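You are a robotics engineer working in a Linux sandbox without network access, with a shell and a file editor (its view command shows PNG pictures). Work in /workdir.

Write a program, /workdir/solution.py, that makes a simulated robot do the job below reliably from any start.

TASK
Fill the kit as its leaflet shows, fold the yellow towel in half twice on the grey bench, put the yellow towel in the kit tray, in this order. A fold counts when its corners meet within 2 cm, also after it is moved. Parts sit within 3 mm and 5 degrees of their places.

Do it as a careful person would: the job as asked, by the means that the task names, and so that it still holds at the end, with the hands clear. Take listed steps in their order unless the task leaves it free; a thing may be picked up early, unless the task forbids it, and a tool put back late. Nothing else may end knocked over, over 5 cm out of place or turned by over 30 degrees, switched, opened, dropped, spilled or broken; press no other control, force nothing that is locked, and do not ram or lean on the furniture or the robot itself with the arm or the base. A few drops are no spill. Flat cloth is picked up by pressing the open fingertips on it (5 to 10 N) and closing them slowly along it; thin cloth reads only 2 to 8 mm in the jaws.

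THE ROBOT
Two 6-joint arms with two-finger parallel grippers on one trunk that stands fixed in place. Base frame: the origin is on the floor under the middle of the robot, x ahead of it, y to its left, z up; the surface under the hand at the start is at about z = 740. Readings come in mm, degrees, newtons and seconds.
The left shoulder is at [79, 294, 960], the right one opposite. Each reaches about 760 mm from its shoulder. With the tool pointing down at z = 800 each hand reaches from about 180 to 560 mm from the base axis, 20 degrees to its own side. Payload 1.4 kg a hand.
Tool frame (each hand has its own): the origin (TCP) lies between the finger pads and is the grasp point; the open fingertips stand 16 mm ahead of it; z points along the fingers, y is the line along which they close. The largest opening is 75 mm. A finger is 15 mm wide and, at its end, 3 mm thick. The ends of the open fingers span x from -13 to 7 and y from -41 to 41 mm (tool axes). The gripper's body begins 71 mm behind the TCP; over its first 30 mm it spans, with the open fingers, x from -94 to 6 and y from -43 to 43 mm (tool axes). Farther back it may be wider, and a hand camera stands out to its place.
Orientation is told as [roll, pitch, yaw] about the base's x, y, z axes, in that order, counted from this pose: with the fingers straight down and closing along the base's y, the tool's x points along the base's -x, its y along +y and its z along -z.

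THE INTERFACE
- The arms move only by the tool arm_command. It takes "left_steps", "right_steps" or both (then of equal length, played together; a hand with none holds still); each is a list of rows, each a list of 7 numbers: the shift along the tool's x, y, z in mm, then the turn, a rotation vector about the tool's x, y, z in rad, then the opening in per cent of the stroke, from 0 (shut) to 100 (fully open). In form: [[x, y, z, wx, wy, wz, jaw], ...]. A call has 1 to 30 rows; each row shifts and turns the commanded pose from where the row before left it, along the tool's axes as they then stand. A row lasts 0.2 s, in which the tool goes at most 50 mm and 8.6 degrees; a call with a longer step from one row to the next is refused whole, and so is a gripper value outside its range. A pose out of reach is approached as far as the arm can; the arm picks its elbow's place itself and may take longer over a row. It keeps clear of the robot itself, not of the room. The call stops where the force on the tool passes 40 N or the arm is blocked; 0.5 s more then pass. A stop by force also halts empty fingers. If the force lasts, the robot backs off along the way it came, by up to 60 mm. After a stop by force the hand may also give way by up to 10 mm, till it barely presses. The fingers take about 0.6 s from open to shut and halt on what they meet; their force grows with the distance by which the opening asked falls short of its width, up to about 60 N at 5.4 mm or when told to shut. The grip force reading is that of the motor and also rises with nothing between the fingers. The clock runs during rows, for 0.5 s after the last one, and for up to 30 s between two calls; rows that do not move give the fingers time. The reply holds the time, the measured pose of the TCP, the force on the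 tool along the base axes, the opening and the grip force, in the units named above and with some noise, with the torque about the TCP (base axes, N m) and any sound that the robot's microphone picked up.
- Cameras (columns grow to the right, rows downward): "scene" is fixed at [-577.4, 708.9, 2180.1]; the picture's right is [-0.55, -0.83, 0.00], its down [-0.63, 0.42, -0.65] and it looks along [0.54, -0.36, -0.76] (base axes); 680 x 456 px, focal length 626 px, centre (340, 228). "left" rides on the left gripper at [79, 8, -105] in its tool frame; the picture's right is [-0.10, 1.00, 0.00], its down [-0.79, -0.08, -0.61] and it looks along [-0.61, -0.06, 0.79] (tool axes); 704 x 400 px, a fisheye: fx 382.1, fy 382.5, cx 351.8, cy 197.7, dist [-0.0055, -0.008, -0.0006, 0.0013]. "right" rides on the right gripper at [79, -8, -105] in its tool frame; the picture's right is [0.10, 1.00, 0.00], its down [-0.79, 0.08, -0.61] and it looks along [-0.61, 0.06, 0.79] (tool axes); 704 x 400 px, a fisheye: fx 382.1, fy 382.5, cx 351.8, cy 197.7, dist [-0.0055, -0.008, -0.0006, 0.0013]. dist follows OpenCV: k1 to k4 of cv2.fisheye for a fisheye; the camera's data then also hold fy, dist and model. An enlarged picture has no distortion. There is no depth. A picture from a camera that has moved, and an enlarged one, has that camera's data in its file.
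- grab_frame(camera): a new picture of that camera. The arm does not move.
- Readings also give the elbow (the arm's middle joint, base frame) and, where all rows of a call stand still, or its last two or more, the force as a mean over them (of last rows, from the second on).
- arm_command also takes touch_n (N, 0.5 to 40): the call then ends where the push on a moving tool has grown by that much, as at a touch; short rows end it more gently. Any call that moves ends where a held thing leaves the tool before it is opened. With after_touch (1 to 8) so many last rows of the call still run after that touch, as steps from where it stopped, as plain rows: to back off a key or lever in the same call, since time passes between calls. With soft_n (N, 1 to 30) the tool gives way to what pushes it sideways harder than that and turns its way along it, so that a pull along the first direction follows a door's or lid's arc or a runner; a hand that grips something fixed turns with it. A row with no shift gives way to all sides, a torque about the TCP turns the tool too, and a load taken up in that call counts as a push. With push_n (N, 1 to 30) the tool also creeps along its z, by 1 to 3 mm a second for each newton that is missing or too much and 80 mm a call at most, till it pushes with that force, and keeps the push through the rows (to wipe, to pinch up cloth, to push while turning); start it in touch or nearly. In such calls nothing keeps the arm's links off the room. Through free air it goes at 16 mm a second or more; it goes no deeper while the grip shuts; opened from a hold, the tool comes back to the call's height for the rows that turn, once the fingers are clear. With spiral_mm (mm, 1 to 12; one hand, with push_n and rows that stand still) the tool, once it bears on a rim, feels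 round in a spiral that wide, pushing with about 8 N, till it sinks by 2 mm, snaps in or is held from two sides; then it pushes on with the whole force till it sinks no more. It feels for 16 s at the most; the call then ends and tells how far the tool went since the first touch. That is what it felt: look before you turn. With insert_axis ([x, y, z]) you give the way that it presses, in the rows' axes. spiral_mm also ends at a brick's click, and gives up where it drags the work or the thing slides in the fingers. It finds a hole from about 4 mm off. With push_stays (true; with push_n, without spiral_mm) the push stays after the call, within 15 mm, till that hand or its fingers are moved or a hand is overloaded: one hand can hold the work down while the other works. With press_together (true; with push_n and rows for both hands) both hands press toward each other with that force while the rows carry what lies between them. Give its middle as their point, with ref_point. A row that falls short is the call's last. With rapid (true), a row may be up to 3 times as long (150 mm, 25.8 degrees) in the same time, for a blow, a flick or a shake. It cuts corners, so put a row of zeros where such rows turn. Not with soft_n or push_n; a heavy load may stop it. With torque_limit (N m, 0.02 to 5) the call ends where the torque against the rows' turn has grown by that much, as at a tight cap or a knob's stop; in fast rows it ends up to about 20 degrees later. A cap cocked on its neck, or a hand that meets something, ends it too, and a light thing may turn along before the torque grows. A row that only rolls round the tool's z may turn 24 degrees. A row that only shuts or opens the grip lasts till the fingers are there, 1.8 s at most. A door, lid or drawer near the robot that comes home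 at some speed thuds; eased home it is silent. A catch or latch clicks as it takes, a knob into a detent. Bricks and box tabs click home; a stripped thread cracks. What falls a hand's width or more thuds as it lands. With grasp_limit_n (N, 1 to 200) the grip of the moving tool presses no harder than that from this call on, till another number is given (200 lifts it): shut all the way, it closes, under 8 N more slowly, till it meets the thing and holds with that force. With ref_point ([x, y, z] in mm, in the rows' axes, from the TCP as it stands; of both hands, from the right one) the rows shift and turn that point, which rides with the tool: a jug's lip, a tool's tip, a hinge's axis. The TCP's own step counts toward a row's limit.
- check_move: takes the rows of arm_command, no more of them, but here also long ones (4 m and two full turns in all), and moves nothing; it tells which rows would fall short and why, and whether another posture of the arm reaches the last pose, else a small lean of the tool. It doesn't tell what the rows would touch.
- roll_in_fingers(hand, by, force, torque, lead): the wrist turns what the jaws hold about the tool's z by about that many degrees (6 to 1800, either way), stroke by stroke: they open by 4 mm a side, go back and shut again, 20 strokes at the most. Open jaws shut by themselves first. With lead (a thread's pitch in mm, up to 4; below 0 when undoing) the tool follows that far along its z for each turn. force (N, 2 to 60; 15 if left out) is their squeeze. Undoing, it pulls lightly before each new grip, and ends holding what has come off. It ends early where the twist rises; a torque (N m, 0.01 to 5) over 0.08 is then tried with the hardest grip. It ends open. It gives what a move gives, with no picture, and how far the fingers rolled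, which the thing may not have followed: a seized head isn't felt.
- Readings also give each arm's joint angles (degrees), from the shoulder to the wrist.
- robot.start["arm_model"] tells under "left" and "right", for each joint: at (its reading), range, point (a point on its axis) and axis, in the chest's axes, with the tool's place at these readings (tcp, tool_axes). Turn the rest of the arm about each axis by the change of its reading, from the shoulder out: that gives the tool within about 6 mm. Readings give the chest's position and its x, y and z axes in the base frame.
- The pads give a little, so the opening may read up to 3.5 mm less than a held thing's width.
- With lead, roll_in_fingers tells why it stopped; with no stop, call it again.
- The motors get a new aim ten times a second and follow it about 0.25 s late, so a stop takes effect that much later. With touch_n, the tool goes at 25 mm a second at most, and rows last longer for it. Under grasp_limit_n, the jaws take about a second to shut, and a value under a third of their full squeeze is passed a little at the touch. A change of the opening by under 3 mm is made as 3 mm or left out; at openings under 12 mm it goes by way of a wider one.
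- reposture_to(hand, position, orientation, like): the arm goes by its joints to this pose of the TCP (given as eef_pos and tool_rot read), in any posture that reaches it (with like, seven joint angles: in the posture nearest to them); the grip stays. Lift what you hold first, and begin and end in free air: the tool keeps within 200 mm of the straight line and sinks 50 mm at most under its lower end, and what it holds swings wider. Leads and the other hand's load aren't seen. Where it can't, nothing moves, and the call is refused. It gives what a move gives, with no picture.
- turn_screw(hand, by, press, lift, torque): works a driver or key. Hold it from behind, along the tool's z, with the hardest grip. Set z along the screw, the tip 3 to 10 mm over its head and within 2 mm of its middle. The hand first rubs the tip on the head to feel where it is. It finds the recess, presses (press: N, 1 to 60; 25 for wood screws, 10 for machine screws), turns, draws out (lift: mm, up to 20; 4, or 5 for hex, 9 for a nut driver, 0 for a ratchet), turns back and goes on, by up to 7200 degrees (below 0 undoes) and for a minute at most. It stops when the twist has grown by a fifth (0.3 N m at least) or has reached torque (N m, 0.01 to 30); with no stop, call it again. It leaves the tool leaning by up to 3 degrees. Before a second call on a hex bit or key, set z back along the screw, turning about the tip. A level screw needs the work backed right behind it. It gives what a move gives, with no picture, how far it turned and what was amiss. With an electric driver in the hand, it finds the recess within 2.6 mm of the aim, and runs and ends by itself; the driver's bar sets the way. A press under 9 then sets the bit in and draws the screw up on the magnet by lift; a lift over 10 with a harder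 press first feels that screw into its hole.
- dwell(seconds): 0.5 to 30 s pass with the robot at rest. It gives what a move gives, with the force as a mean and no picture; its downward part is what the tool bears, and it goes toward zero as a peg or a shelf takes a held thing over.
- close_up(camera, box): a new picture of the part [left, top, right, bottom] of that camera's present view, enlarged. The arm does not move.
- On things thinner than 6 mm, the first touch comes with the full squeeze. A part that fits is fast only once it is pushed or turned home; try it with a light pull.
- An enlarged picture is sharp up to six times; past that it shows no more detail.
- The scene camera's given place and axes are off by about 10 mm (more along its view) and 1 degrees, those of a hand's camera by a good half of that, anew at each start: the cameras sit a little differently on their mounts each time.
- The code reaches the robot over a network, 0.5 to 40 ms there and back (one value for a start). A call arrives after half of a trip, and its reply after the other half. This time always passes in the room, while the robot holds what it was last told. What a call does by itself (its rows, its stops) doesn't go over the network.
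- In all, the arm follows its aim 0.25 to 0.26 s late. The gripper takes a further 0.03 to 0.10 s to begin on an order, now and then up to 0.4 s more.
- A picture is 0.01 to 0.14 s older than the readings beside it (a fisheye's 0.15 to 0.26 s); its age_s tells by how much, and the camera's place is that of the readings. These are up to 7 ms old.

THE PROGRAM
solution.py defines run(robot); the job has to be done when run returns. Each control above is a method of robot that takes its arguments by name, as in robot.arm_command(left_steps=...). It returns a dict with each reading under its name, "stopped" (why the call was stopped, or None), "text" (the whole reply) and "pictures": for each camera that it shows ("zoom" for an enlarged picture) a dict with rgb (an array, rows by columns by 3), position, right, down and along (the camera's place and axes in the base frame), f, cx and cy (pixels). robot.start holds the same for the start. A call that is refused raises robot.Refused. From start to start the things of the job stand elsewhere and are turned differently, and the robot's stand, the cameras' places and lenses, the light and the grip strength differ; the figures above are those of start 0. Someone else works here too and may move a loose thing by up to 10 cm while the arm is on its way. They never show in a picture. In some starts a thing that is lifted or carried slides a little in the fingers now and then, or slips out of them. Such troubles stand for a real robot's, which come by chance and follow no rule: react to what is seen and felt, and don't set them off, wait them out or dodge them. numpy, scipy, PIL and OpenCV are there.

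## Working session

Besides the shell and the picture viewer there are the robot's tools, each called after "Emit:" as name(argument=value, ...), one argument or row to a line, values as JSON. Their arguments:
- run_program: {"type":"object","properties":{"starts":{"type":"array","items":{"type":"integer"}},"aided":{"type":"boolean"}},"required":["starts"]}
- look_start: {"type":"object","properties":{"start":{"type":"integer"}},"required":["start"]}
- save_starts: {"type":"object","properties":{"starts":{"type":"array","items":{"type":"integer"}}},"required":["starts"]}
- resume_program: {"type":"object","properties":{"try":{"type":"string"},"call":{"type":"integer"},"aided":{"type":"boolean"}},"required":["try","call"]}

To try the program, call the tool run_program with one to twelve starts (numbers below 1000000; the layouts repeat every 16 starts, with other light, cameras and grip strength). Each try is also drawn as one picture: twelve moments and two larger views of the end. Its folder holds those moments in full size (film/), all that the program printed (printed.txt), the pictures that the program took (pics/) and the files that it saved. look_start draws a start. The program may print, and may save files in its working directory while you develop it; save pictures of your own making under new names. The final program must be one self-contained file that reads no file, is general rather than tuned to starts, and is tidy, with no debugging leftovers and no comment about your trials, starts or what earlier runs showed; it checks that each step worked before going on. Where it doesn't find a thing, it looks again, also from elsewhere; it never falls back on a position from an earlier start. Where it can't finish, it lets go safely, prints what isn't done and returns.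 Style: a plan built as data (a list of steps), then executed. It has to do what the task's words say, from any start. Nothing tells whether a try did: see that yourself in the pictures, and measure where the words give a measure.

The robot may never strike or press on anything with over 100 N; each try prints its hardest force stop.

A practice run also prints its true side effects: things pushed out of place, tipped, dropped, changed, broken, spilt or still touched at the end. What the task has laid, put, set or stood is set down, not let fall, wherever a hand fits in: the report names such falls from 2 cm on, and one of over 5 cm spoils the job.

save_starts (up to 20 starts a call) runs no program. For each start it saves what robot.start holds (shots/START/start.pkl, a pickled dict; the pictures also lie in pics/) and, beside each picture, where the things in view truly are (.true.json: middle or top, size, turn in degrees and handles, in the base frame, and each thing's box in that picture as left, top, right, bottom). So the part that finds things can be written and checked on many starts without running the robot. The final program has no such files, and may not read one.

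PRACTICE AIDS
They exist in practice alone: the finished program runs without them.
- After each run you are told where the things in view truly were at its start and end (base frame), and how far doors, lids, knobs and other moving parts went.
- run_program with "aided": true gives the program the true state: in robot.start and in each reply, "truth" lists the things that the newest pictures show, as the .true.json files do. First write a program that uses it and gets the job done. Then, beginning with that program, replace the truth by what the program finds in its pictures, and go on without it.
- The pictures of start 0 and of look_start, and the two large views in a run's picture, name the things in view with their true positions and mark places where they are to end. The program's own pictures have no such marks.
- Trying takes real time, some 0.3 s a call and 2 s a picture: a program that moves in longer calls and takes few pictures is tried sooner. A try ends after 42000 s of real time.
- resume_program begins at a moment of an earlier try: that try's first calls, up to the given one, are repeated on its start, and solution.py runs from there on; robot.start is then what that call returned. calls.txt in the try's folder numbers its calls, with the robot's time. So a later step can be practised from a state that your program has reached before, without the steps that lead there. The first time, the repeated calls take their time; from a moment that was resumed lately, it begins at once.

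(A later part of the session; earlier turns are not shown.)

Emit:
run_program(
  starts=[15],
  aided=true,
)

```text
start 15: the program ran to its end; ended at 6 s after 13 calls; force stops 0; side effects: none; picture: runs/003_start15/film.png
truly, at the start (base frame, mm): red plum stamp middle [614.0, -334.0, 760.0], turned -79.0 degrees; blue wave stamp middle [350.0, -277.0, 760.0], turned 97.0 degrees; green pine stamp middle [711.0, -236.0, 760.0], turned -129.0 degrees; purple iris stamp middle [368.0, -354.0, 760.0], turned -96.0 degrees; red ink jar middle [537.0, -265.0, 760.0], turned 67.0 degrees; blue ink jar middle [427.0, -309.0, 760.0], turned 27.0 degrees; green ink jar middle [475.0, -469.0, 760.0], turned 50.0 degrees; yellow towel middle [439.0, 262.0, 761.0], its own corners [[463.0, 266.0, 741.0], [458.0, 172.0, 743.0], [462.0, 208.0, 787.0], [337.0, 334.0, 741.0]], 27% lying open; grey bench top [635.0, 80.0, 740.0], turned 90.0 degrees; kit tray top [549.0, -105.0, 745.0], turned 90.0 degrees; kit tray middle [495.0, -105.0, 753.0], turned -90.0 degrees
truly, at the end (base frame, mm): red plum stamp middle [614.0, -334.0, 760.0], turned -79.0 degrees; blue wave stamp middle [350.0, -277.0, 760.0], turned 97.0 degrees; green pine stamp middle [711.0, -236.0, 760.0], turned -129.0 degrees; purple iris stamp middle [368.0, -354.0, 760.0], turned -96.0 degrees; red ink jar middle [537.0, -265.0, 760.0], turned 67.0 degrees; blue ink jar middle [427.0, -309.0, 760.0], turned 27.0 degrees; green ink jar middle [475.0, -469.0, 760.0], turned 50.0 degrees; yellow towel middle [439.0, 262.0, 761.0], its own corners [[463.0, 266.0, 741.0], [458.0, 172.0, 743.0], [462.0, 208.0, 787.0], [337.0, 334.0, 741.0]], 27% lying open; grey bench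 top [635.0, 80.0, 740.0], turned 90.0 degrees; kit tray top [549.0, -105.0, 745.0], turned 90.0 degrees; kit tray middle [495.0, -105.0, 753.0], turned -90.0 degrees
]) [] 0.3700406551361084
{'stopped': None, 'text': 'right hand would fall short: row 1, 2 (row 1: joint 4 at its end (1 is at the shoulder); short by 200.0 mm and 0.0 degrees; no clear posture reaches the last pose from here)', 'right hand would fall short': 'row 1, 2 (row 1: joint 4 at its end (1 is at the shoulder); short by 200.0 mm and 0.0 degrees; no clear posture reaches the last pose from here)', 'truth': [{'name': 'red plum stamp', 'centre': [614.0, -334.0, 760.0], 'size': [28.0, 28.0, 40.0], 'yaw': -79.0, 'tilt': 0, 'foot_top_z': [740.0, 780.0]}, {'name': 'blue wave stamp', 'centre': [350.0, -277.0, 760.0], 'size': [28.0, 28.0, 40.0], 'yaw': 97.0, 'tilt': 0, 'foot_top_z': [740.0, 780.0]}, {'name': 'green pine stamp', 'centre': [711.0, -236.0, 760.0], 'size': [28.0, 28.0, 40.0], 'yaw': -129.0, 'tilt': 0, 'foot_top_z': [740.0, 780.0]}, {'name': 'purple iris stamp', 'centre': [368.0, -354.0, 760.0], 'size': [28.0, 28.0, 40.0], 'yaw': -96.0, 'tilt': 0, 'foot_top_z': [740.0, 780.0]}, {'name': 'red ink jar', 'centre': [537.0, -265.0, 760.0], 'size': [34.0, 34.0, 40.0], 'yaw': 67.0, 'tilt': 0, 'foot_top_z': [740.0, 780.0]}, {'name': 'blue ink jar', 'centre': [427.0, -309.0, 760.0], 'size': [34.0, 34.0, 40.0], 'yaw': 27.0, 'tilt': 0, 'foot_top_z': [740.0, 780.0]}, {'name': 'green ink jar', 'centre': [475.0, -469.0, 760.0], 'size': [34.0, 34.0, 40.0], 'yaw': 50.0, 'tilt': 0, 'foot_top_z': [740.0, 780.0]}, {'name': 'yellow towel', 'centre': [439.0, 262.0, 761.0], 'corners': [[322.0, 259.0, 756.0], [458.0, 172.0, 743.0], [527.0, 306.0, 741.0], [327.0, 349.0, 741.0]], 'top_z': 797.0, 'own_corners': [[463.0, 266.0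, 741.0], [458.0, 172.0, 743.0], [462.0, 208.0, 787.0], [337.0, 334.0, 741.0]], 'lies_open': 0.27}, {'name': 'grey bench', 'top': [635.0, 80.0, 740.0], 'size': [1240.0, 680.0], 'yaw': 90.0}, {'name': 'kit tray', 'top': [549.0, -105.0, 745.0], 'size': [216.0, 212.0], 'yaw': 90.0}, {'name': 'kit tray', 'centre': [495.0, -105.0, 753.0], 'size': [228.0, 332.0, 26.0], 'yaw': -90.0, 'tilt': 0, 'foot_top_z': [740.0, 766.0]}], 'pictures': {}} 0.19278931617736816
taken dict_keys(['stopped', 'text', 'taken', 'truth', 'pictures']) 0.6610534191131592
3.36 times; it has an f, cx and cy of its own {'position': array([ 233.9, -248.1, 1064. ]), 'right': array([-0.0962,  0.9954,  0.0038]), 'down': array([0.7882, 0.0739, 0.6109]), 'along': array([ 0.6078,  0.0617, -0.7917]), 'f': 1283.2, 'cx': 358.8, 'cy': 433.3, 'age_s': 0.22, 'rgb': (704, 704, 3)} 1.2569949626922607
```

```bash
cd /workdir; ls -R runs/003_start15; cat runs/003_start15/calls.txt; grep -v '^left\|chest' runs/003_start15/printed.txt | cut -c1-420
```

```text
runs/003_start15:
calls.txt
film
film.png
pics
printed.txt
solution.py

runs/003_start15/film:
00_0s.png
01_0s.png
02_0s.png
03_6s.png
04_6s.png
05_6s.png
06_6s.png
07_6s.png
08_6s.png
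09_6s.png
10_6s.png
11_6s.png

runs/003_start15/pics:
000_left.json
000_left.png
000_right.json
000_right.png
000_scene.json
000_scene.png
001_zoom.json
001_zoom.png
002_zoom.json
002_zoom.png
003_zoom.json
003_zoom.png
013_right.json
013_right.png
014_zoom.json
014_zoom.png
1 0.1 s close_up
2 0.1 s close_up
3 0.1 s close_up
4 0.9 s arm_command
5 1.6 s arm_command
6 2.5 s arm_command
7 3.3 s arm_command
8 4.0 s arm_command
9 5.0 s arm_command
10 5.7 s arm_command
11 5.7 s check_move
12 5.7 s grab_frame
13 5.8 s close_up
/workdir/runs/003_start15 ['.link', 'solution.py', 'printed.txt', 'pics'] ['Refused', 'start']
[{'name': 'red plum stamp', 'centre': [614.0, -334.0, 760.0], 'size': [28.0, 28.0, 40.0], 'yaw': -79.0, 'tilt': 0, 'foot_top_z': [740.0, 780.0]}, {'name': 'blue wave stamp', 'centre': [350.0, -277.0, 760.0], 'size': [28.0, 28.0, 40.0], 'yaw': 97.0, 'tilt': 0, 'foot_top_z': [740.0, 780.0]}, {'name': 'green pine stamp', 'centre': [711.0, -236.0, 760.0], 'size': [28.0, 28.0, 40.0], 'yaw': -129.0, 'tilt': 0, 'foot_top_z'
2.28 times; it has an f, cx and cy of its own {'position': array([ -25.8, -793. , 1392.1]), 'right': array([ 0.7978, -0.603 ,  0.    ]), 'down': array([-0.3576, -0.4731, -0.8051]), 'along': array([ 0.4855,  0.6423, -0.5931]), 'f': 1428.2, 'cx': 43.6, 'cy': 519.8, 'age_s': 0.046, 'rgb': (456, 680, 3)} 0.4049508571624756
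5.70 times; it has an f, cx and cy of its own 0.29776430130004883
2.67 times; it has an f, cx and cy of its own 0.6064338684082031
[[0, 0, 0, 0, 0, 0, 100]] clock: 0.9
right_eef_pos: [313.0, -239.8, 957.4]
right_tool_rot: [0.3, -0.1, 0.0]
right_ft_force: [-0.1, 0.5, -0.4]
right_mean force: [0.13, -0.57, 0.02]
right_wrist_torque: [-0.02, 0.02, 0.04]
right_width: 75.1
right_grip_force: 0.0
right_joint angles: [11.3, 6.8, 0.0, 102.5, 70.5, 89.7, 11.3]
right_elbow: [109.9, -290.2, 1221.8]
right joints allow a turn about the tool's z of: [110.0, -140.0]
[[0, 0, 0, 0, 0, 0, 100]] clock: 1.6
right_eef_pos: [313.0, -239.8, 957.4]
right_tool_rot: [0.3, -0.1, 0.0]
right_ft_force: [0.3, -0.7, -0.3]
right_mean force: [-0.06, -0.16, 0.22]
right_wrist_torque: [-0.01, -0.03, -0.08]
right_width: 75.1
right_grip_force: 0.0
right_joint angles: [11.3, 6.8, 0.0, 102.5, 70.5, 89.7, 11.3]
right_elbow: [109.9, -290.2, 1221.8]
right joints allow a turn about the tool's z of: [110.0, -140.0]
[[-30, 0, 0, 0, 0, 0, 100], [-30, 0, 0, 0, 0, 0, 100]] clock: 2.5
right_eef_pos: [371.4, -240.1, 959.9]
right_tool_rot: [0.3, -0.3, 0.0]
right_ft_force: [-2.4, -0.1, -0.5]
right_wrist_torque: [0.05, 0.0, -0.01]
right_width: 75.1
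right_grip_force: 0.0
right_joint angles: [9.4, 19.2, 0.0, 86.5, 73.9, 89.7, 9.4]
right_elbow: [164.9, -282.0, 1209.2]
right joints allow a turn about the tool's z of: [110.0, -130.0]
[[0, 0, 0, 0, 0, 0, 100]] clock: 3.3
right_eef_pos: [371.8, -239.9, 959.9]
right_tool_rot: [0.4, -0.4, 0.0]
right_ft_force: [-0.8, -0.3, 0.4]
right_mean force: [-0.97, -0.27, -0.34]
right_wrist_torque: [0.02, -0.02, 0.01]
right_width: 75.1
right_grip_force: 0.1
right_joint angles: [9.5, 19.2, 0.0, 86.5, 73.8, 89.7, 9.4]
right_elbow: [164.9, -282.0, 1209.2]
right joints allow a turn about the tool's z of: [110.0, -130.0]
[[0, 0, 0, 0, 0, 0, 100]] clock: 4.0
right_eef_pos: [371.8, -239.9, 959.9]
right_tool_rot: [0.4, -0.4, 0.0]
right_ft_force: [-1.2, 0.7, -0.3]
right_mean force: [-0.81, 0.24, -0.53]
right_wrist_torque: [0.01, -0.05, -0.04]
right_width: 75.1
right_grip_force: 0.1
right_joint angles: [9.5, 19.2, 0.0, 86.5, 73.8, 89.7, 9.4]
right_elbow: [164.9, -282.0, 1209.2]
right joints allow a turn about the tool's z of: [110.0, -130.0]
[[30, 0, 0, 0, 0, 0, 100], [30, 0, 0, 0, 0, 0, 100]] clock: 5.0
right_eef_pos: [312.7, -240.5, 959.3]
right_tool_rot: [0.3, 0.2, 0.0]
right_ft_force: [1.4, 0.5, 0.7]
right_wrist_torque: [0.0, 0.0, 0.01]
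right_width: 75.1
right_grip_force: 0.0
right_joint angles: [11.2, 6.9, 0.0, 102.0, 71.2, 89.7, 11.2]
right_elbow: [111.0, -289.9, 1221.9]
right joints allow a turn about the tool's z of: [110.0, -140.0]
[[0, 0, 0, 0, 0, 0, 100]] clock: 5.7
right_eef_pos: [312.0, -241.0, 958.9]
right_tool_rot: [0.3, 0.2, 0.0]
right_ft_force: [1.3, 0.2, -0.1]
right_mean force: [1.22, -0.18, 0.27]
right_wrist_torque: [0.01, 0.01, 0.04]
right_width: 75.1
right_grip_force: 0.0
right_joint angles: [11.1, 6.8, 0.0, 102.2, 71.1, 89.7, 11.1]
right_elbow: [110.0, -290.0, 1222.0]
right joints allow a turn about the tool's z of: [110.0, -140.0]
{'stopped': None, 'text': 'right hand would fall short: row 1, 2 (row 1: joint 4 at its end (1 is at the shoulder); short by 200.0 mm and 0.0 degrees; no clear posture reaches the last pose from here)', 'right hand would fall short': 'row 1, 2 (row 1: joint 4 at its end (1 is at the shoulder); short by 200.0 mm and 0.0 degrees; no clear posture reaches the last pose from here)', 'truth': [{'name': 'red plum stamp', '
taken dict_keys(['stopped', 'text', 'taken', 'truth', 'pictures']) 0.6610534191131592
3.36 times; it has an f, cx and cy of its own {'position': array([ 233.9, -248.1, 1064. ]), 'right': array([-0.0962,  0.9954,  0.0038]), 'down': array([0.7882, 0.0739, 0.6109]), 'along': array([ 0.6078,  0.0617, -0.7917]), 'f': 1283.2, 'cx': 358.8, 'cy': 433.3, 'age_s': 0.22, 'rgb': (704, 704, 3)} 1.2569949626922607
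```

View /workdir/runs/003_start15/pics/001_zoom.png

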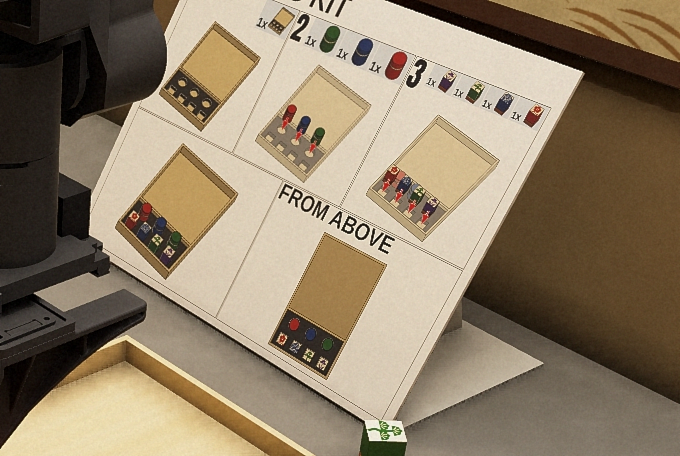

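View /workdir/runs/003_start15/pics/002_zoom.png

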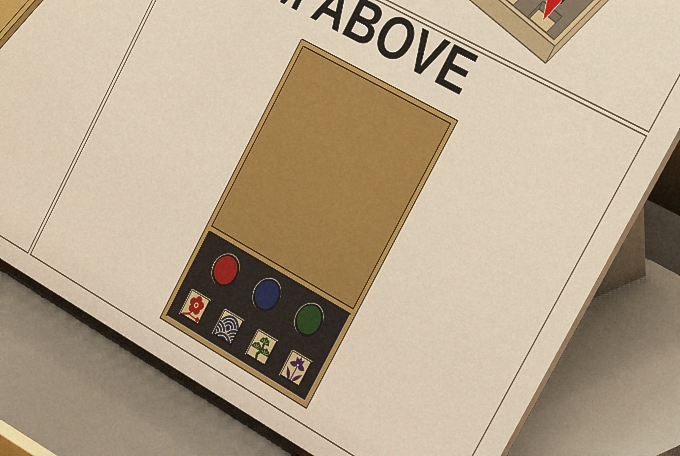

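View /workdir/runs/003_start15/pics/003_zoom.png

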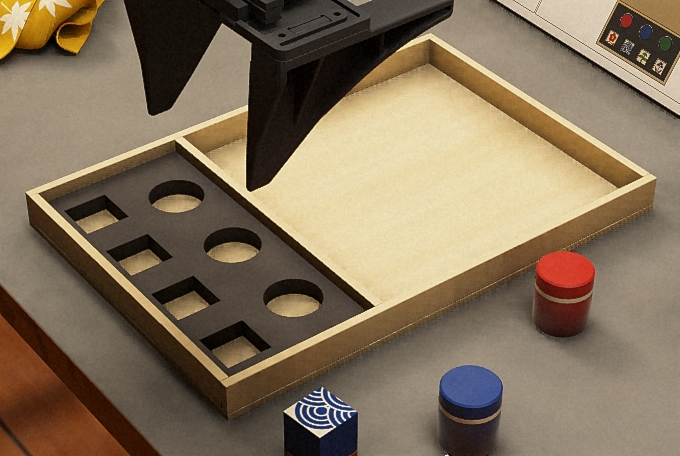

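View /workdir/runs/003_start15/pics/014_zoom.png

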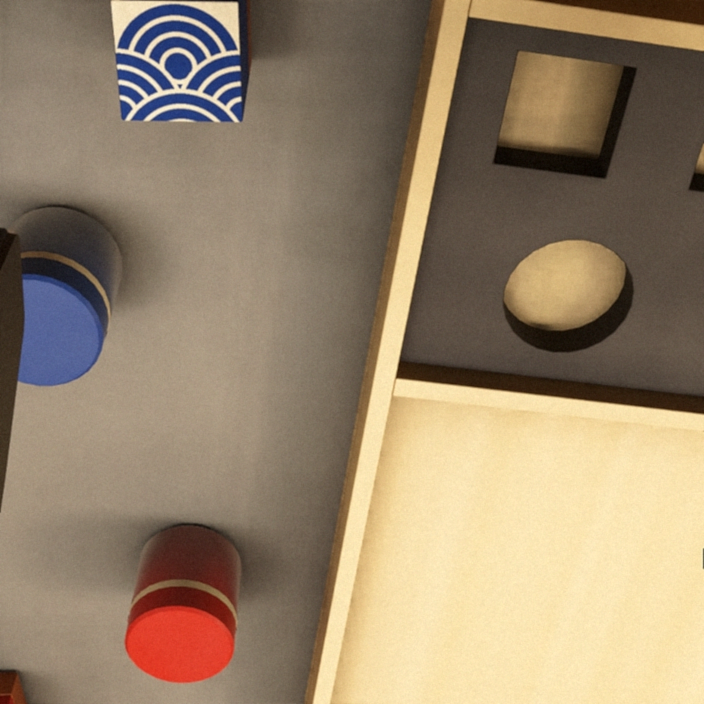

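View /workdir/runs/003_start15/film.png

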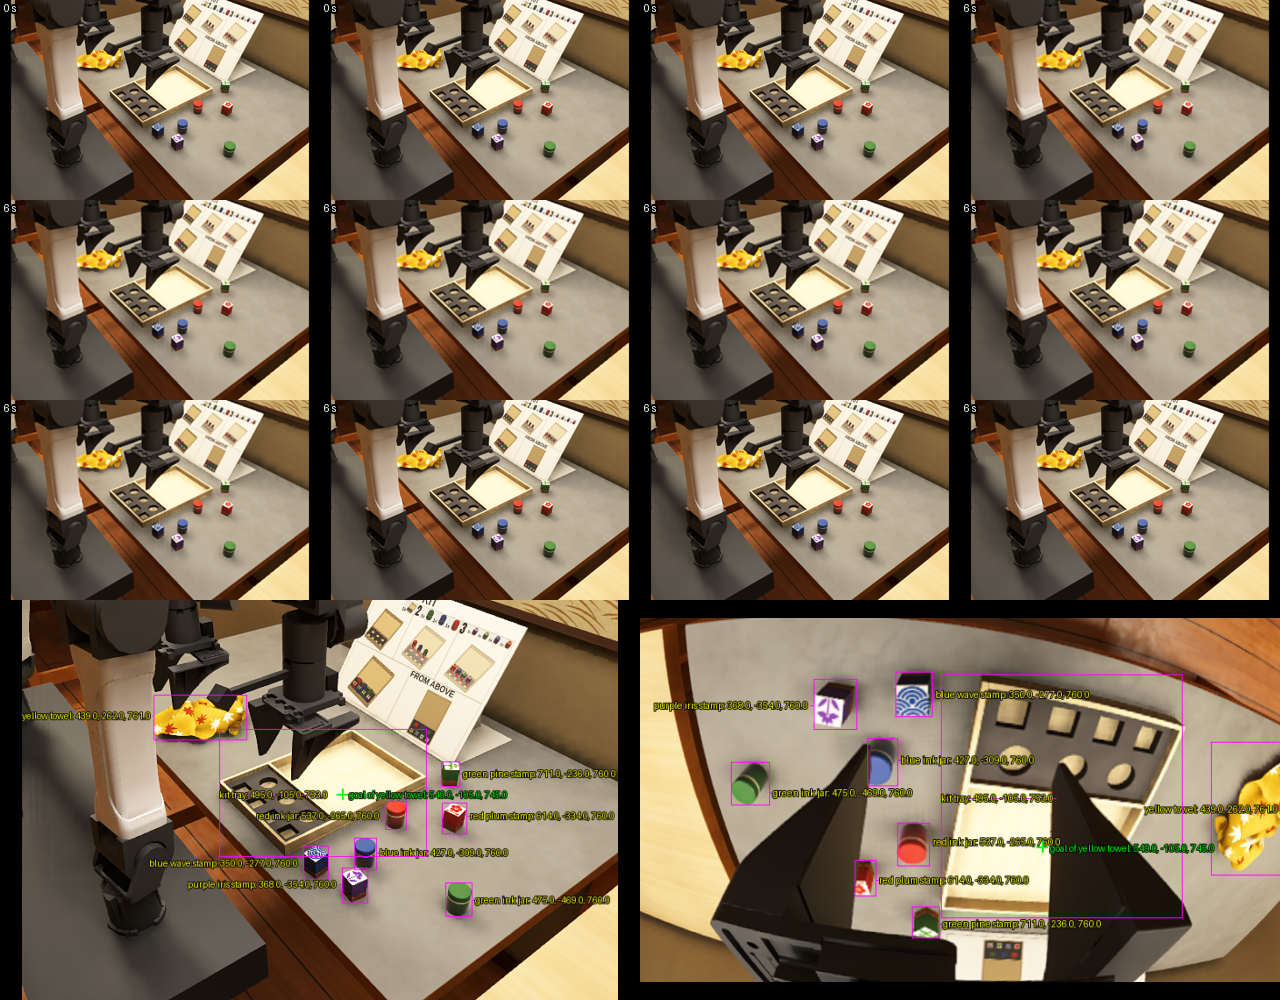

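```bash
cd /workdir; cat > dev/lib0.py <<'E'
import numpy as np, cv2, pickle, time
from scipy.spatial.transform import Rotation as Rot
DOWN=np.diag([-1.,1.,-1.])
def rv(v): return Rot.from_rotvec(v).as_matrix()
def lg(R): return Rot.from_matrix(R).as_rotvec()
def rz(a): return rv([0,0,np.radians(a)])
def rpy(a): return Rot.from_euler('xyz',a,degrees=True).as_matrix()@DOWN
def tool(yaw,lean=0,toward=None):
    t=np.radians(yaw if toward is None else toward)
    return rv(np.radians(lean)*np.array([np.sin(t),-np.cos(t),0]))@rz(yaw)@DOWN
J=[0,1,3,4,5,6]
class Kin:
    def __init__(s,m,chest):
        s.q0=np.radians(np.array(m['at'])[J]); s.lim=np.radians(np.array(m['range'])[J])
        s.pt=np.array(m['point'])[J]+chest; s.ax=np.array(m['axis'])[J]; s.ax/=np.linalg.norm(s.ax,axis=1)[:,None]
        s.p0=np.array(m['tcp'])+chest; s.R0=Rot.from_matrix(np.array(m['tool_axes']).T).as_matrix()
    def fk(s,q):
        R=np.eye(3);t=np.zeros(3);P=[];A=[]
        for i in range(6):
            P.append(R@s.pt[i]+t);A.append(R@s.ax[i])
            Ri=cv2.Rodrigues(s.ax[i]*(q[i]-s.q0[i]))[0]
            t=t+R@(s.pt[i]-Ri@s.pt[i]);R=R@Ri
        return R@s.p0+t,R@s.R0,np.array(P),np.array(A)
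    def ik(s,p,R,q):
        q=q.copy()
        for _ in range(60):
            p1,R1,P,A=s.fk(q)
            e=np.r_[p-p1,200*lg(R@R1.T)]
            if np.linalg.norm(e)<.05:break
            Jm=np.vstack([np.cross(A,p1-P).T,200*A.T])
            d=np.linalg.solve(Jm.T@Jm+25*np.eye(6),Jm.T@e)
            q=np.clip(q+d*min(1,.4/abs(d).max()),s.lim[:,0],s.lim[:,1])
        return q,np.linalg.norm(e)
class Bot:
    def __init__(s,robot):
        s.r=robot;s.st=dict(robot.start);s.jaw={h:100. for h in('left','right')};s.log=[]
    def upd(s,r):
        s.st.update({k:v for k,v in r.items() if k!='pictures'});return r
    def pose(s,h): return np.array(s.st[h+'_eef_pos'],float),rpy(s.st[h+'_tool_rot'])
    def rows(s,h,path,jaw=None):
        p,R=s.pose(h);out=[]
        if jaw is not None:s.jaw[h]=jaw
        for p1,R1 in path:
            out.append([*map(float,R.T@(p1-p)),*map(float,lg(R.T@R1)),float(s.jaw[h])]);p,R=p1,R1
        return out
    def go(s,step=40,jaw=None,hold=0,opt={},**T):
        W={}
        for h,t in T.items():
            t=t if isinstance(t,list) else [t]
            w=[s.pose(h)]
            for p,R in t:w.append((w[-1][0] if p is None else np.array(p,float),w[-1][1] if R is None else R))
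            W[h]=w
        path={h:[] for h in W}
        for k in range(1,len(next(iter(W.values())))):
            n=max(max(1,int(np.ceil(np.linalg.norm(w[k][0]-w[k-1][0])/step)),int(np.ceil(np.linalg.norm(lg(w[k-1][1].T@w[k][1]))/.14))) for w in W.values())
            for h,w in W.items():
                d=lg(w[k-1][1].T@w[k][1])
                path[h]+=[(w[k-1][0]+(w[k][0]-w[k-1][0])*i/n,w[k-1][1]@rv(d*i/n)) for i in range(1,n+1)]
        rows={h:s.rows(h,path[h]+[path[h][-1]]*hold,jaw) for h in W}
        N=len(next(iter(rows.values())))
        for i in range(0,N,30):
            r=s.upd(s.r.arm_command(**{h+'_steps':v[i:i+30] for h,v in rows.items()},**opt))
            if r['stopped']:print('stopped',r['stopped']);break
        return r
    def cmd(s,h,rows,**k):
        s.jaw[h]=rows[-1][6]
        return s.upd(s.r.arm_command(**{h+'_steps':[[float(x) for x in r] for r in rows]},**k))
    def look(s,h,box=None,tag=''):
        r=s.upd(s.r.grab_frame(camera=h) if box is None else s.r.close_up(camera=h,box=box))
        pic=r['pictures'][h if box is None else 'zoom']
        s.log.append(dict(cam=h,pic=pic,tag=tag,st={k:v for k,v in s.st.items() if k not in('pictures','text')}))
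        return pic
    def truth(s,name,key='centre'):
        for t in s.st['truth']:
            if t['name']==name and key in t:return t
    def save(s): pickle.dump(s.log,open('log.pkl','wb'))
E
cat > dev/e1.py <<'E'
def run(robot):
    b=Bot(robot); rng=np.random.default_rng(1)
    tr=b.truth('kit tray'); c=np.array(tr['centre']); tw=np.array(b.truth('yellow towel')['centre'])
    K={h:Kin(robot.start['arm_model'][h],np.array(robot.start['chest position'])) for h in('left','right')}
    park={'left':([250,450,950],tool(30)),'right':([250,-450,950],tool(-30))}
    b.go(**park)
    for h in('right','left'):
        sh=np.array([60,300 if h=='left' else -300])
        n=0
        while n<26:
            aim=c+[rng.uniform(-140,-20),rng.uniform(-70,70),0]
            az=np.degrees(np.arctan2(*(aim[:2]-sh)[::-1]))
            R=tool(az+rng.uniform(-100,100),rng.uniform(0,40),az+rng.uniform(-120,120))
            d=R@np.array([-.4,0,.92]); cam=aim-d*rng.uniform(220,400); p=cam-R@np.array([79,0,-105])
            if p[2]<830 or p[0]>c[0]+60 or p[0]<230 or cam[0]<200:continue
            q,e=K[h].ik(p,R,np.radians(np.array(b.st[h+'_joint angles'])[J]))
            if e>.1 or np.min(np.minimum(q-K[h].lim[:,0],K[h].lim[:,1]-q))<.1 or q[2]<.7:continue
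            r=b.go(hold=2,**{h:(p,R)});b.look(h,tag='cal');n+=1
            b.log[-1]['aim']=(p,R)
            p1,R1=b.pose(h);print(h,np.round(p),np.round(p1-p,1),np.round(np.degrees(lg(R1@R.T)),1))
        b.go(**{h:park[h]})
    b.go(hold=2,left=([tw[0]-50,tw[1],930],tool(0,-10)))
    b.look('left',tag='towel');b.look('left',[202,0,502,300],tag='towel')
    b.save()
E
cat dev/lib0.py dev/e1.py > solution.py
```

```text
(no output)
```

Emit:
run_program(
  starts=[0,5,9,14],
  aided=true,
)

```text
start 0: the program ran to its end; ended at 136 s after 110 calls; force stops 0; side effects: none; picture: runs/004_start0/film.png
truly, at the start (base frame, mm): red plum stamp middle [372.0, -189.0, 760.0], turned 6.0 degrees; blue wave stamp middle [398.0, -303.0, 760.0], turned 167.0 degrees; green pine stamp middle [606.0, -168.0, 760.0], turned 37.0 degrees; purple iris stamp middle [316.0, -292.0, 760.0], turned 147.0 degrees; red ink jar middle [464.0, -340.0, 760.0], turned 137.0 degrees; blue ink jar middle [444.0, -231.0, 760.0], turned 59.0 degrees; green ink jar middle [509.0, -223.0, 760.0], turned 87.0 degrees; yellow towel middle [476.0, 320.0, 761.0], its own corners [[503.0, 335.0, 741.0], [512.0, 238.0, 748.0], [498.0, 262.0, 789.0], [377.0, 364.0, 741.0]], 28% lying open; grey bench top [585.0, 180.0, 740.0], turned 90.0 degrees; kit tray top [499.0, -5.0, 745.0], turned 90.0 degrees; kit tray middle [445.0, -5.0, 753.0], turned -90.0 degrees
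truly, at the end (base frame, mm): red plum stamp middle [372.0, -189.0, 760.0], turned 6.0 degrees; blue wave stamp middle [398.0, -303.0, 760.0], turned 167.0 degrees; green pine stamp middle [606.0, -168.0, 760.0], turned 37.0 degrees; purple iris stamp middle [316.0, -292.0, 760.0], turned 147.0 degrees; red ink jar middle [464.0, -340.0, 760.0], turned 137.0 degrees; blue ink jar middle [444.0, -231.0, 760.0], turned 59.0 degrees; green ink jar middle [509.0, -223.0, 760.0], turned 87.0 degrees; yellow towel middle [476.0, 320.0, 761.0], its own corners [[503.0, 335.0, 741.0], [512.0, 238.0, 748.0], [498.0, 262.0, 789.0], [377.0, 364.0, 741.0]], 28% lying open; grey bench top [585.0, 180.0, 740.0], turned 90.0 degrees; kit tray top [499.0, -5.0, 745.0], turned 90.0 degrees; kit tray middle [445.0, -5.0, 753.0], turned -90.0 degrees
.8] [-0.4  0.5 -0.4]
right [350. -61. 920.] [ 2.3 -0.9 -0.3] [-0.3 -0.5  0.3]
right [278. -84. 891.] [-1.1  0.9  1.6] [-0.3  0.3 -0.6]
right [396. -33. 876.] [-1.6 -1.2  2.7] [ 0.6 -0.2  0.2]
right [ 336. -113.  913.] [ 1.7  1.6 -2.4] [-0.4 -0.3  0.6]
right [345. -15. 901.] [-0.8 -1.5  2.5] [ 0.5  0.5 -0.6]
right [ 388. -148.  937.] [ 3.   2.  -0.4] [-0.3 -0.5 -0.1]
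right [339.  25. 860.] [-2.4 -1.9  1.8] [ 0.1 -0.2  0.5]
right [310. -16. 851.] [-0.4  1.5 -1.8] [-0.4  0.4 -0.2]
right [281. -54. 986.] [-0.9 -1.8  0.7] [ 0.6  0.3 -0. ]
right [337. -11. 900.] [-0.7 -0.2  1.6] [-0.4 -0.5 -0.1]
right [ 465. -164.  915.] [ 1.3 -0.5  0.2] [-0.3 -0.4 -0. ]
right [ 313. -135.  936.] [ 1.3  0.5 -1.5] [0.8 0.7 0.7]
right [406. -22. 886.] [ 0.7 -0.1  2. ] [ 0.2 -0.5 -0.2]
right [ 321. -113.  841.] [-0.1  0.4 -0.8] [-0.9  0.4 -0.5]
right [332.  53. 857.] [-0.3 -2.3  2.8] [ 0.4 -0.3  0.4]
right [ 390. -143.  889.] [-1.7  0.6 -1.4] [-0.4  0.2 -0.4]
right [396.  16. 865.] [-1.8  1.2  3.8] [ 1.  -0.1  0.5]
right [ 388.  -64. 1002.] [ 1.6  0.8 -4.7] [-0.9  0.2 -0.6]
left [312. -67. 851.] [2.1 2.9 1.3] [-0.4 -0.5  0.2]
left [339. -59. 864.] [-1.  -1.1 -4.1] [ 0.6 -0.  -0.9]
left [278.  32. 988.] [ 1.1 -1.8  1.4] [-0.1  0.   0.3]
left [267. 120. 859.] [-2.5  0.3  0.2] [0.3 0.4 0.6]
left [295.  37. 842.] [-0.1  1.6  1.3] [-0.4 -0.9 -0.9]
left [280. 120. 919.] [-0.1 -0.9 -1.5] [0.5 0.7 0.8]
left [339.  51. 851.] [1.1 1.1 3.5] [-0.5 -0.2  0.3]
left [315. 122. 847.] [-0.2 -1.7 -2.3] [ 0.3  0.3 -0.7]
left [334.  -5. 937.] [-0.4  2.3  2.4] [-0.1 -0.4  0.1]
left [334. -30. 856.] [ 1.1 -2.3  2.9] [-0.6  0.3 -0.4]
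left [364. 108. 895.] [-3.3 -0.2 -5.5] [0.8 0.2 0.4]
left [311.  24. 917.] [-0.3  0.8  4.2] [-0.8 -0.2 -0.4]
left [306.   6. 869.] [ 1.2  0.2 -0.7] [-0.1  0.2  0.1]
left [290.  20. 863.] [ 0.4 -1.4 -1.3] [ 1.  -0.3  0.3]
left [335. 161. 873.] [-0.6  2.4 -1.1] [-0.2 -0.3 -0.1]
left [381.  75. 918.] [-0.3 -0.4  0.7] [-0.6  0.4  0.6]
left [308. 104. 954.] [ 0.8 -0.5 -1. ] [ 0.8 -0.2 -1. ]
left [315.  37. 843.] [3.4 0.4 3.1] [-0.6 -0.3  0.7]
left [317. 141. 958.] [-3.1 -2.5 -4.6] [ 0.2  0.7 -0.8]
left [303.  29. 861.] [2.8 1.3 5.6] [-0.4 -0.3  0.3]
left [313. 118. 863.] [ 1.5 -1.7 -2.5] [ 0.7 -0.1  0.6]
left [320.  -4. 866.] [-1.5  1.   1.8] [-0.7 -0.2 -0.5]
left [324.  27. 886.] [-1.4  1.1  0.3] [-0.2  0.1  0.6]
left [325.   5. 900.] [ 0.4 -2.1 -1.3] [ 0.6  0.3 -0.8]
left [375. -31. 876.] [-2.5  2.7  1.3] [ 0.1  0.1 -0.2]
left [363.  -0. 911.] [ 3.2 -0.1  0.4] [-0.6 -0.5  0.9]

start 5: the program ran to its end; ended at 153 s after 110 calls; force stops 0; side effects: none; picture: runs/004_start5/film.png
truly, at the start (base frame, mm): red plum stamp middle [360.0, -205.0, 760.0], turned 173.0 degrees; blue wave stamp middle [273.0, -396.0, 760.0], turned -114.0 degrees; green pine stamp middle [244.0, -330.0, 760.0], turned 126.0 degrees; purple iris stamp middle [524.0, -206.0, 760.0], turned -83.0 degrees; red ink jar middle [461.0, -218.0, 760.0], turned -39.0 degrees; blue ink jar middle [389.0, -298.0, 760.0], turned 16.0 degrees; green ink jar middle [490.0, -306.0, 760.0], turned -45.0 degrees; yellow towel middle [417.0, 367.0, 758.0], its own corners [[447.0, 371.0, 741.0], [404.0, 270.0, 746.0], [405.0, 291.0, 772.0], [363.0, 505.0, 741.0]], 28% lying open; grey bench top [535.0, 130.0, 740.0], turned 90.0 degrees; kit tray top [449.0, -55.0, 745.0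], turned 90.0 degrees; kit tray middle [395.0, -55.0, 753.0], turned -90.0 degrees; kit leaflet middle [687.0, 28.0, 873.0], turned -88.0 degrees
truly, at the end (base frame, mm): red plum stamp middle [360.0, -205.0, 760.0], turned 173.0 degrees; blue wave stamp middle [273.0, -396.0, 760.0], turned -114.0 degrees; green pine stamp middle [244.0, -330.0, 760.0], turned 126.0 degrees; purple iris stamp middle [524.0, -206.0, 760.0], turned -83.0 degrees; red ink jar middle [461.0, -218.0, 760.0], turned -39.0 degrees; blue ink jar middle [389.0, -298.0, 760.0], turned 16.0 degrees; green ink jar middle [490.0, -306.0, 760.0], turned -45.0 degrees; yellow towel middle [417.0, 367.0, 758.0], its own corners [[447.0, 371.0, 741.0], [404.0, 270.0, 746.0], [405.0, 291.0, 772.0], [363.0, 505.0, 741.0]], 28% lying open; grey bench top [535.0, 130.0, 740.0], turned 90.0 degrees; kit tray top [449.0, -55.0, 745.0], turned 90.0 degrees
 [-0.4 -0.4  0.5]
right [346. -83. 876.] [ 0.8 -0.3  1.9] [-0. -0. -1.]
right [302. -70. 973.] [-1.9 -0.8 -3.6] [-0.3  0.2  1. ]
right [295. -66. 901.] [ 2.6 -0.4  3.3] [ 0.3 -0.1 -0.9]
right [ 337. -197.  937.] [-1.1 -0.1  0.7] [ 0.2 -0.1  0.2]
right [290. -24. 860.] [1.1 0.3 0.2] [ 0.2 -0.4  0.3]
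right [289. -60. 900.] [-0.9  1.1 -1.8] [-0.5  0.2 -0.3]
right [329. -50. 898.] [ 0.7  0.7 -2.1] [0.2 0.2 0.6]
right [ 411. -216.  915.] [-1.2 -0.7  0.4] [-0.4  0.2 -0.8]
right [ 263. -185.  936.] [ 0.4 -0.4  1.3] [ 0.7 -0.2  0.4]
right [356. -72. 886.] [ 0.4 -2.8  2.6] [ 0.4 -0.2 -0.1]
right [ 270. -163.  841.] [-1.8  0.4 -2.6] [-1.3  0.5 -0.5]
right [ 337. -192.  889.] [ 1.1 -0.   1.4] [ 0.3 -0.9  0.9]
right [346. -33. 865.] [-2.2  0.8  1.4] [ 0.8  0.3 -0.4]
right [ 338. -114. 1002.] [ 2.9  1.1 -4. ] [-0.9  0.5 -0.3]
right [ 377. -110.  943.] [-29.7  -1.5  45.3] [  -2.6   35.  -119. ]
right [ 291. -127.  864.] [-1.3 -1.8 -1.4] [-0.3  0.9  0. ]
right [ 267. -106.  988.] [-2.1  0.6 -3.2] [-0.1 -0.1  0. ]
right [264. -81. 944.] [1.  0.2 3.1] [0.5 0.  0.5]
left [233.  80. 859.] [-0.3  1.6  2.8] [-0.3 -0.1  0.2]
left [253.  -9. 842.] [-0.4 -0.  -2.3] [ 0.4 -0.4 -0.8]
left [253.  76. 919.] [-1.1  1.9 -1.8] [0.3 0.6 0.8]
left [298.  -2. 851.] [ 1.7 -3.2  3.4] [-0.3 -0.5  0.1]
left [283.  78. 847.] [-0.6  0.6  0.7] [-0.1  0.4 -0.6]
left [289. -48. 937.] [-0.4  3.1  0.9] [-0.2 -0.2 -0.2]
left [283. -77. 856.] [ 1.  -3.8  2.8] [-0.3  0.2  0.2]
left [333.  60. 895.] [-2.   0.9 -6.7] [0.5 0.4 0.2]
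left [269. -22. 917.] [1.  1.  4.2] [-0.5 -0.4 -0.3]
left [247. -26. 863.] [ 0.9 -0.4 -2.4] [0.4 0.4 0.5]
left [306. 107. 873.] [-1.4  0.8 -2.7] [ 0.  -0.2 -0.4]
left [335.  23. 918.] [ 0.9 -1.3  3.6] [-0.4 -0.1  0.5]
left [282.  52. 954.] [ 1.7 -0.3  1.1] [ 0.4 -0.3 -1. ]
left [276. -13. 843.] [0.6 0.7 4. ] [-0.4 -0.4  0.8]
left [286. 104. 958.] [-1.2  0.1 -6.4] [ 0.2  1.  -1.2]
left [255. -12. 861.] [ 2.  -0.5  2.6] [-0.3 -0.3  0.8]
left [278.  69. 863.] [ 2.7 -2.4 -1.8] [ 0.4 -0.1  0.1]
left [278. -48. 866.] [0.2 0.9 3.3] [-0.8  0.1 -0.3]
left [271. -16. 886.] [-0.8  1.3  0.2] [ 0.2 -0.1  0.8]
left [326. -75. 876.] [-1.8 -2.3 -3.3] [ 0.7  0.3 -0.9]
left [317. -44. 911.] [1.2 0.9 2.3] [-0.4 -0.4  1.2]
left [311. -55. 857.] [-0.1 -1.2  2.1] [ 0.2 -0.4 -0.6]
left [320.  25. 848.] [ 0.1  2.2 -3.7] [ 0.2  0.9 -0.3]
left [334. -18. 983.] [-1.1  1.4  0.3] [-0.1  0.2  0.6]
left [348.  16. 869.] [-0.3 -2.9 -1.6] [ 0.2 -0.2 -0.6]
left [346. -54. 867.] [-0.1  1.6 -0.9] [-0.1  0.3  0.9]

start 9: the program ran to its end; ended at 153 s after 110 calls; force stops 0; side effects: none; picture: runs/004_start9/film.png
truly, at the start (base frame, mm): red plum stamp middle [506.0, -339.0, 760.0], turned -142.0 degrees; blue wave stamp middle [296.0, -207.0, 760.0], turned 104.0 degrees; green pine stamp middle [530.0, -241.0, 760.0], turned 134.0 degrees; purple iris stamp middle [349.0, -208.0, 760.0], turned -15.0 degrees; red ink jar middle [324.0, -272.0, 760.0], turned -88.0 degrees; blue ink jar middle [428.0, -254.0, 760.0], turned 73.0 degrees; green ink jar middle [313.0, -339.0, 760.0], turned -12.0 degrees; yellow towel middle [367.0, 284.0, 762.0], its own corners [[390.0, 289.0, 741.0], [382.0, 202.0, 741.0], [358.0, 213.0, 796.0], [301.0, 408.0, 741.0]], 28%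 lying open; grey bench top [535.0, 130.0, 740.0], turned 90.0 degrees; kit tray top [449.0, -55.0, 745.0], turned 90.0 degrees; kit tray middle [395.0, -55.0, 753.0], turned -90.0 degrees
truly, at the end (base frame, mm): red plum stamp middle [506.0, -339.0, 760.0], turned -142.0 degrees; blue wave stamp middle [296.0, -207.0, 760.0], turned 104.0 degrees; green pine stamp middle [530.0, -241.0, 760.0], turned 134.0 degrees; purple iris stamp middle [349.0, -208.0, 760.0], turned -15.0 degrees; red ink jar middle [324.0, -272.0, 760.0], turned -88.0 degrees; blue ink jar middle [428.0, -254.0, 760.0], turned 73.0 degrees; green ink jar middle [313.0, -339.0, 760.0], turned -12.0 degrees; yellow towel middle [367.0, 284.0, 762.0], its own corners [[390.0, 289.0, 741.0], [382.0, 202.0, 741.0], [358.0, 213.0, 796.0], [301.0, 408.0, 741.0]], 28% lying open; grey bench top [535.0, 130.0, 740.0], turned 90.0 degrees; kit tray top [449.0, -55.0, 745.0], turned 90.0 degrees; kit tray middle [395.0, -55.0, 753.0], turned -90.0 degrees
.1] [-0.4 -0.6  0.6]
right [346. -83. 876.] [-1.8 -1.6  0.7] [-0.3  0.3 -1.2]
right [302. -70. 973.] [ 0.8  0.5 -1.6] [ 0.3 -0.3  1. ]
right [295. -66. 901.] [ 0.  -1.   1.4] [-0.4  0.1 -0.9]
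right [ 337. -197.  937.] [ 2.3 -0.4 -1.6] [ 0.3 -0.3  0.2]
right [290. -24. 860.] [-1.3 -0.7  3. ] [ 0.3 -0.2  0.2]
right [289. -60. 900.] [-1.6  1.2 -2.6] [-0.2  0.5 -0.3]
right [329. -50. 898.] [ 1.1  1.7 -0.8] [-0.2  0.   0.7]
right [ 411. -216.  915.] [-0.8 -1.1 -1.5] [-0.1 -0.  -0.3]
right [ 263. -185.  936.] [1.8 1.1 3. ] [ 0.6  0.1 -0.2]
right [356. -72. 886.] [-1.3 -2.6 -0.1] [ 0.4 -0.2  0.2]
right [ 270. -163.  841.] [-2.7 -0.5  0.7] [-1.1  0.8 -0.2]
right [ 337. -192.  889.] [0.9 1.4 0. ] [ 0.1 -1.   0.8]
right [346. -33. 865.] [0.4 0.7 3.3] [ 1.   0.2 -0.4]
right [ 338. -114. 1002.] [-0.   1.2 -5. ] [-1.   0.8 -0.1]
right [ 377. -110.  943.] [-27.9  -2.5  45.4] [  -2.2   35.1 -120.6]
right [ 291. -127.  864.] [-4.8 -3.8  1.5] [-0.5  1.4  0.2]
right [ 267. -106.  988.] [-1.8  0.3 -2.4] [-0.1  0.2 -0.2]
right [264. -81. 944.] [-0.6 -0.7  2.4] [ 0.5 -0.5  0.7]
left [233.  80. 859.] [-1.7  3.8 -1.7] [ 0.4 -0.5  0.1]
left [253.  -9. 842.] [-0.8 -1.7  2.7] [-0.3 -0.3 -0.7]
left [253.  76. 919.] [-1.5  1.6 -6. ] [0.6 0.8 0.4]
left [298.  -2. 851.] [ 2.8 -2.5  6.1] [-0.2 -0.7  0.6]
left [283.  78. 847.] [-0.6 -1.5 -0.3] [ 0.   0.3 -1.1]
left [289. -48. 937.] [1.5 3.1 3.1] [-0.6 -0.4  0.1]
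left [283. -77. 856.] [-0.4 -1.7  2.6] [-0.3  0.4  0.1]
left [333.  60. 895.] [-0.8  0.8 -5.9] [0.6 0.3 0.1]
left [269. -22. 917.] [-1.6 -0.1  4.1] [-0.7 -0.4 -0.3]
left [247. -26. 863.] [ 1.1  0.  -3.6] [0.8 0.5 0.8]
left [306. 107. 873.] [-1.1 -0.3 -2.3] [ 0.4  0.2 -0.3]
left [335.  23. 918.] [2.1 1.7 5.5] [-1.2 -0.6  0.2]
left [282.  52. 954.] [-0.  -0.7 -1.2] [ 0.7  0.1 -0.9]
left [276. -13. 843.] [2.7 1.  5. ] [-0.5 -0.2  0.9]
left [286. 104. 958.] [-1.6 -2.8 -6.7] [ 0.6  0.4 -1.1]
left [255. -12. 861.] [ 3.9 -0.4  5.1] [-0.9 -0.3  0.8]
left [278.  69. 863.] [-1.3  1.3 -1.6] [1.  0.1 0.1]
left [278. -48. 866.] [-0.2 -0.5  3.9] [-0.9 -0.3 -0.2]
left [271. -16. 886.] [ 0.5 -0.4  0.8] [0.1 0.2 0.6]
left [326. -75. 876.] [-1.6 -0.1 -3.3] [ 0.3  0.4 -0.8]
left [317. -44. 911.] [ 2.  -0.8  1.6] [-0.  -0.3  0.7]
left [311. -55. 857.] [-1.7 -0.5  2.5] [ 0.1 -0.3 -0.5]
left [320.  25. 848.] [ 0.3  1.1 -4.4] [-0.1  0.6 -0.4]
left [334. -18. 983.] [ 0.5 -0.   0.1] [-0.4 -0.   1. ]
left [348.  16. 869.] [-1.  -0.1 -0.4] [ 1.  0. -1.]
left [346. -54. 867.] [1.2 0.3 3.5] [-0.8  0.1  1.3]

start 14: the program ran to its end; ended at 142 s after 110 calls; force stops 0; side effects: none; picture: runs/004_start14/film.png
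truly, at the start (base frame, mm): red plum stamp middle [508.0, -364.0, 760.0], turned 20.0 degrees; blue wave stamp middle [716.0, -202.0, 760.0], turned -113.0 degrees; green pine stamp middle [366.0, -326.0, 760.0], turned -123.0 degrees; purple iris stamp middle [332.0, -246.0, 760.0], turned 19.0 degrees; red ink jar middle [454.0, -298.0, 760.0], turned 61.0 degrees; blue ink jar middle [425.0, -220.0, 760.0], turned 34.0 degrees; green ink jar middle [284.0, -323.0, 760.0], turned 16.0 degrees; yellow towel middle [472.0, 237.0, 761.0], its own corners [[501.0, 253.0, 742.0], [480.0, 156.0, 746.0], [487.0, 171.0, 790.0], [400.0, 325.0, 741.0]], 25% lying open; grey bench top [585.0, 130.0, 740.0], turned 90.0 degrees; kit tray top [499.0, -55.0, 745.0], turned 90.0 degrees; kit tray middle [445.0, -55.0, 753.0], turned -90.0 degrees
truly, at the end (base frame, mm): red plum stamp middle [508.0, -364.0, 760.0], turned 20.0 degrees; blue wave stamp middle [716.0, -202.0, 760.0], turned -113.0 degrees; green pine stamp middle [366.0, -326.0, 760.0], turned -123.0 degrees; purple iris stamp middle [332.0, -246.0, 760.0], turned 19.0 degrees; red ink jar middle [454.0, -298.0, 760.0], turned 61.0 degrees; blue ink jar middle [425.0, -220.0, 760.0], turned 34.0 degrees; green ink jar middle [284.0, -323.0, 760.0], turned 16.0 degrees; yellow towel middle [472.0, 237.0, 761.0], its own corners [[501.0, 253.0, 742.0], [480.0, 156.0, 746.0], [487.0, 171.0, 790.0], [400.0, 325.0, 741.0]], 25% lying open; grey bench top [585.0, 130.0, 740.0], turned 90.0 degrees; kit tray top [499.0, -55.0, 745.0], turned 90.0 degrees; kit tray middle [445.0, -55.0, 753.0], turned -90.0 degrees; kit leaflet middle [743.0, 60.0, 873.0], turned -88.0 degrees
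  1.4  0.1]
right [ 349. -107.  920.] [ 1.7  0.7 -0.3] [-0.1 -0.3  0.5]
right [392. -82. 876.] [-0.9 -0.5 -0. ] [ 0.   0.1 -0.8]
right [354. -65. 973.] [ 1.3 -0.  -1.2] [-0.1 -0.4  1.1]
right [ 330. -157.  913.] [-3.2  2.1  3.5] [ 0.2  0.2 -0.6]
right [340. -63. 901.] [ 0.5 -1.1  1.6] [ 0.6 -0.1 -0.4]
right [ 373. -194.  937.] [ 4.2 -0.9 -2.2] [-0.5 -0.2  0.2]
right [342. -21. 860.] [-2.9 -0.2  2.1] [ 0.1 -0.2 -0. ]
right [332. -61. 900.] [-0.9  1.5 -0.2] [ 0.   0.4 -0.2]
right [379. -52. 898.] [-1.  -0.8 -2.6] [-0.1  0.3  0.8]
right [ 453. -218.  915.] [-0.9 -0.8 -0.5] [-0.3  0.2 -0.6]
right [ 303. -184.  936.] [0.8 0.1 0.2] [ 0.5 -0.1 -0. ]
right [402. -72. 886.] [2.  1.4 5.4] [ 0.4 -0.6 -0.1]
right [ 316. -161.  841.] [-1.7 -0.6 -2.5] [-0.9  0.5 -0.3]
right [335.   5. 857.] [-1.5 -2.4  1.7] [ 0.6 -0.4  0.8]
right [ 382. -191.  889.] [-2.6  0.6 -0.1] [-0.3  0.2 -0.6]
right [396. -32. 865.] [-1.2 -1.2  0.4] [ 0.5 -0.1  0.4]
right [ 382. -115. 1002.] [ 2.2  0.8 -4.7] [-0.8  0.6 -0.5]
right [ 423. -110.  943.] [-20.    1.1  48.6] [   4.8   38.5 -131.1]
left [280. -13. 988.] [0.5 4.7 0.8] [-0.4 -0.4 -0.1]
left [271.   4. 911.] [-0.2 -1.8 -1.2] [0.2 1.  0.3]
left [274.  75. 859.] [-0.1 -1.8  1. ] [ 0.1 -0.3 -0.3]
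left [298. -11. 842.] [1.6 2.9 1.7] [-0.2 -0.6 -0.2]
left [290.  73. 919.] [-0.1 -1.1 -5. ] [0.3 0.5 0.3]
left [343.   0. 851.] [-0.9  0.7  5.1] [ 0.  -0.2  0.4]
left [324.  75. 847.] [-0.2 -2.9 -1.3] [-0.   0.1 -0.7]
left [336. -51. 937.] [1.3 3.6 2.6] [-0.2 -0.4 -0. ]
left [333. -79. 856.] [ 0.4 -1.6  3.2] [-0.6  0.3 -0.1]
left [373.  60. 895.] [-2.5  0.6 -7.5] [1.  0.2 0.5]
left [315. -24. 917.] [-0.6 -1.5  3.6] [-0.6 -0.3 -0.6]
left [304. -39. 869.] [1.4 0.4 1.1] [-0.2  0.2  0.4]
left [293. -28. 863.] [-1.  -0.3 -1.8] [ 1.1 -0.1  0.1]
left [345. 109. 873.] [-1.3  1.6 -2.4] [-0.4 -0.   0.1]
left [383.  24. 918.] [ 1.8 -0.2  2.2] [-0.5  0.2  0.1]
left [317.  54. 954.] [ 0.5 -0.7 -1.4] [ 0.8 -0.1 -0.6]
left [319. -13. 843.] [ 2.9 -1.6  7.3] [-0.8 -0.6  0.8]
left [327.  98. 958.] [-2.9 -1.5 -9. ] [ 0.2  0.8 -1. ]
left [304. -16. 861.] [ 3.3 -0.5  5.4] [-0.4 -0.3  0.4]
left [320.  69. 863.] [ 1.5  2.6 -1.1] [0.8 0.2 0.3]
left [323. -51. 866.] [-2.2 -0.7  2.8] [-0.7 -0.5 -0.5]
left [326. -40. 900.] [-0.7  1.4 -5.4] [ 0.7  0.4 -0.2]
left [375. -78. 876.] [-0.6  1.3  4.5] [ 0.  -0.2  0. ]
left [365. -47. 911.] [ 3.1 -1.7  0.5] [-0.6 -0.3  0.9]
left [355. -53. 857.] [-1.5 -0.5  0.8] [ 0.6  0.2 -0.5]
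left [369.  22. 848.] [-0.   1.3 -3.4] [-0.3  0.6 -0.3]
```

```bash
cd /workdir; ls runs/004_start0/pics | tail -4; cat > dev/mo.py <<'E'
import sys,cv2,numpy as np
def montage(ims,cols,out,scale=1,labels=None):
    h=max(i.shape[0] for i in ims);w=max(i.shape[1] for i in ims)
    rows=-(-len(ims)//cols);M=np.zeros((rows*h,cols*w,3),np.uint8)
    for k,i in enumerate(ims):
        y,x=k//cols*h,k%cols*w;M[y:y+i.shape[0],x:x+i.shape[1]]=i
        if labels:cv2.putText(M,str(labels[k]),(x+5,y+int(16/scale)),0,.5/scale,(0,255,255),max(1,int(1.3/scale)))
    cv2.imwrite(out,cv2.resize(M,None,fx=scale,fy=scale,interpolation=cv2.INTER_AREA))
if __name__=='__main__':
    f=sys.argv[3:];montage([cv2.imread(x) for x in f],int(sys.argv[1]),'/workdir/dev/v.png',float(sys.argv[2]),[x.split('/')[-1][:-4] for x in f])
E
python3 dev/mo.py 2 0.9 runs/004_start{0,5,9,14}/pics/*zoom.png
```

```text
129_left.json
129_left.png
130_zoom.json
130_zoom.png
```

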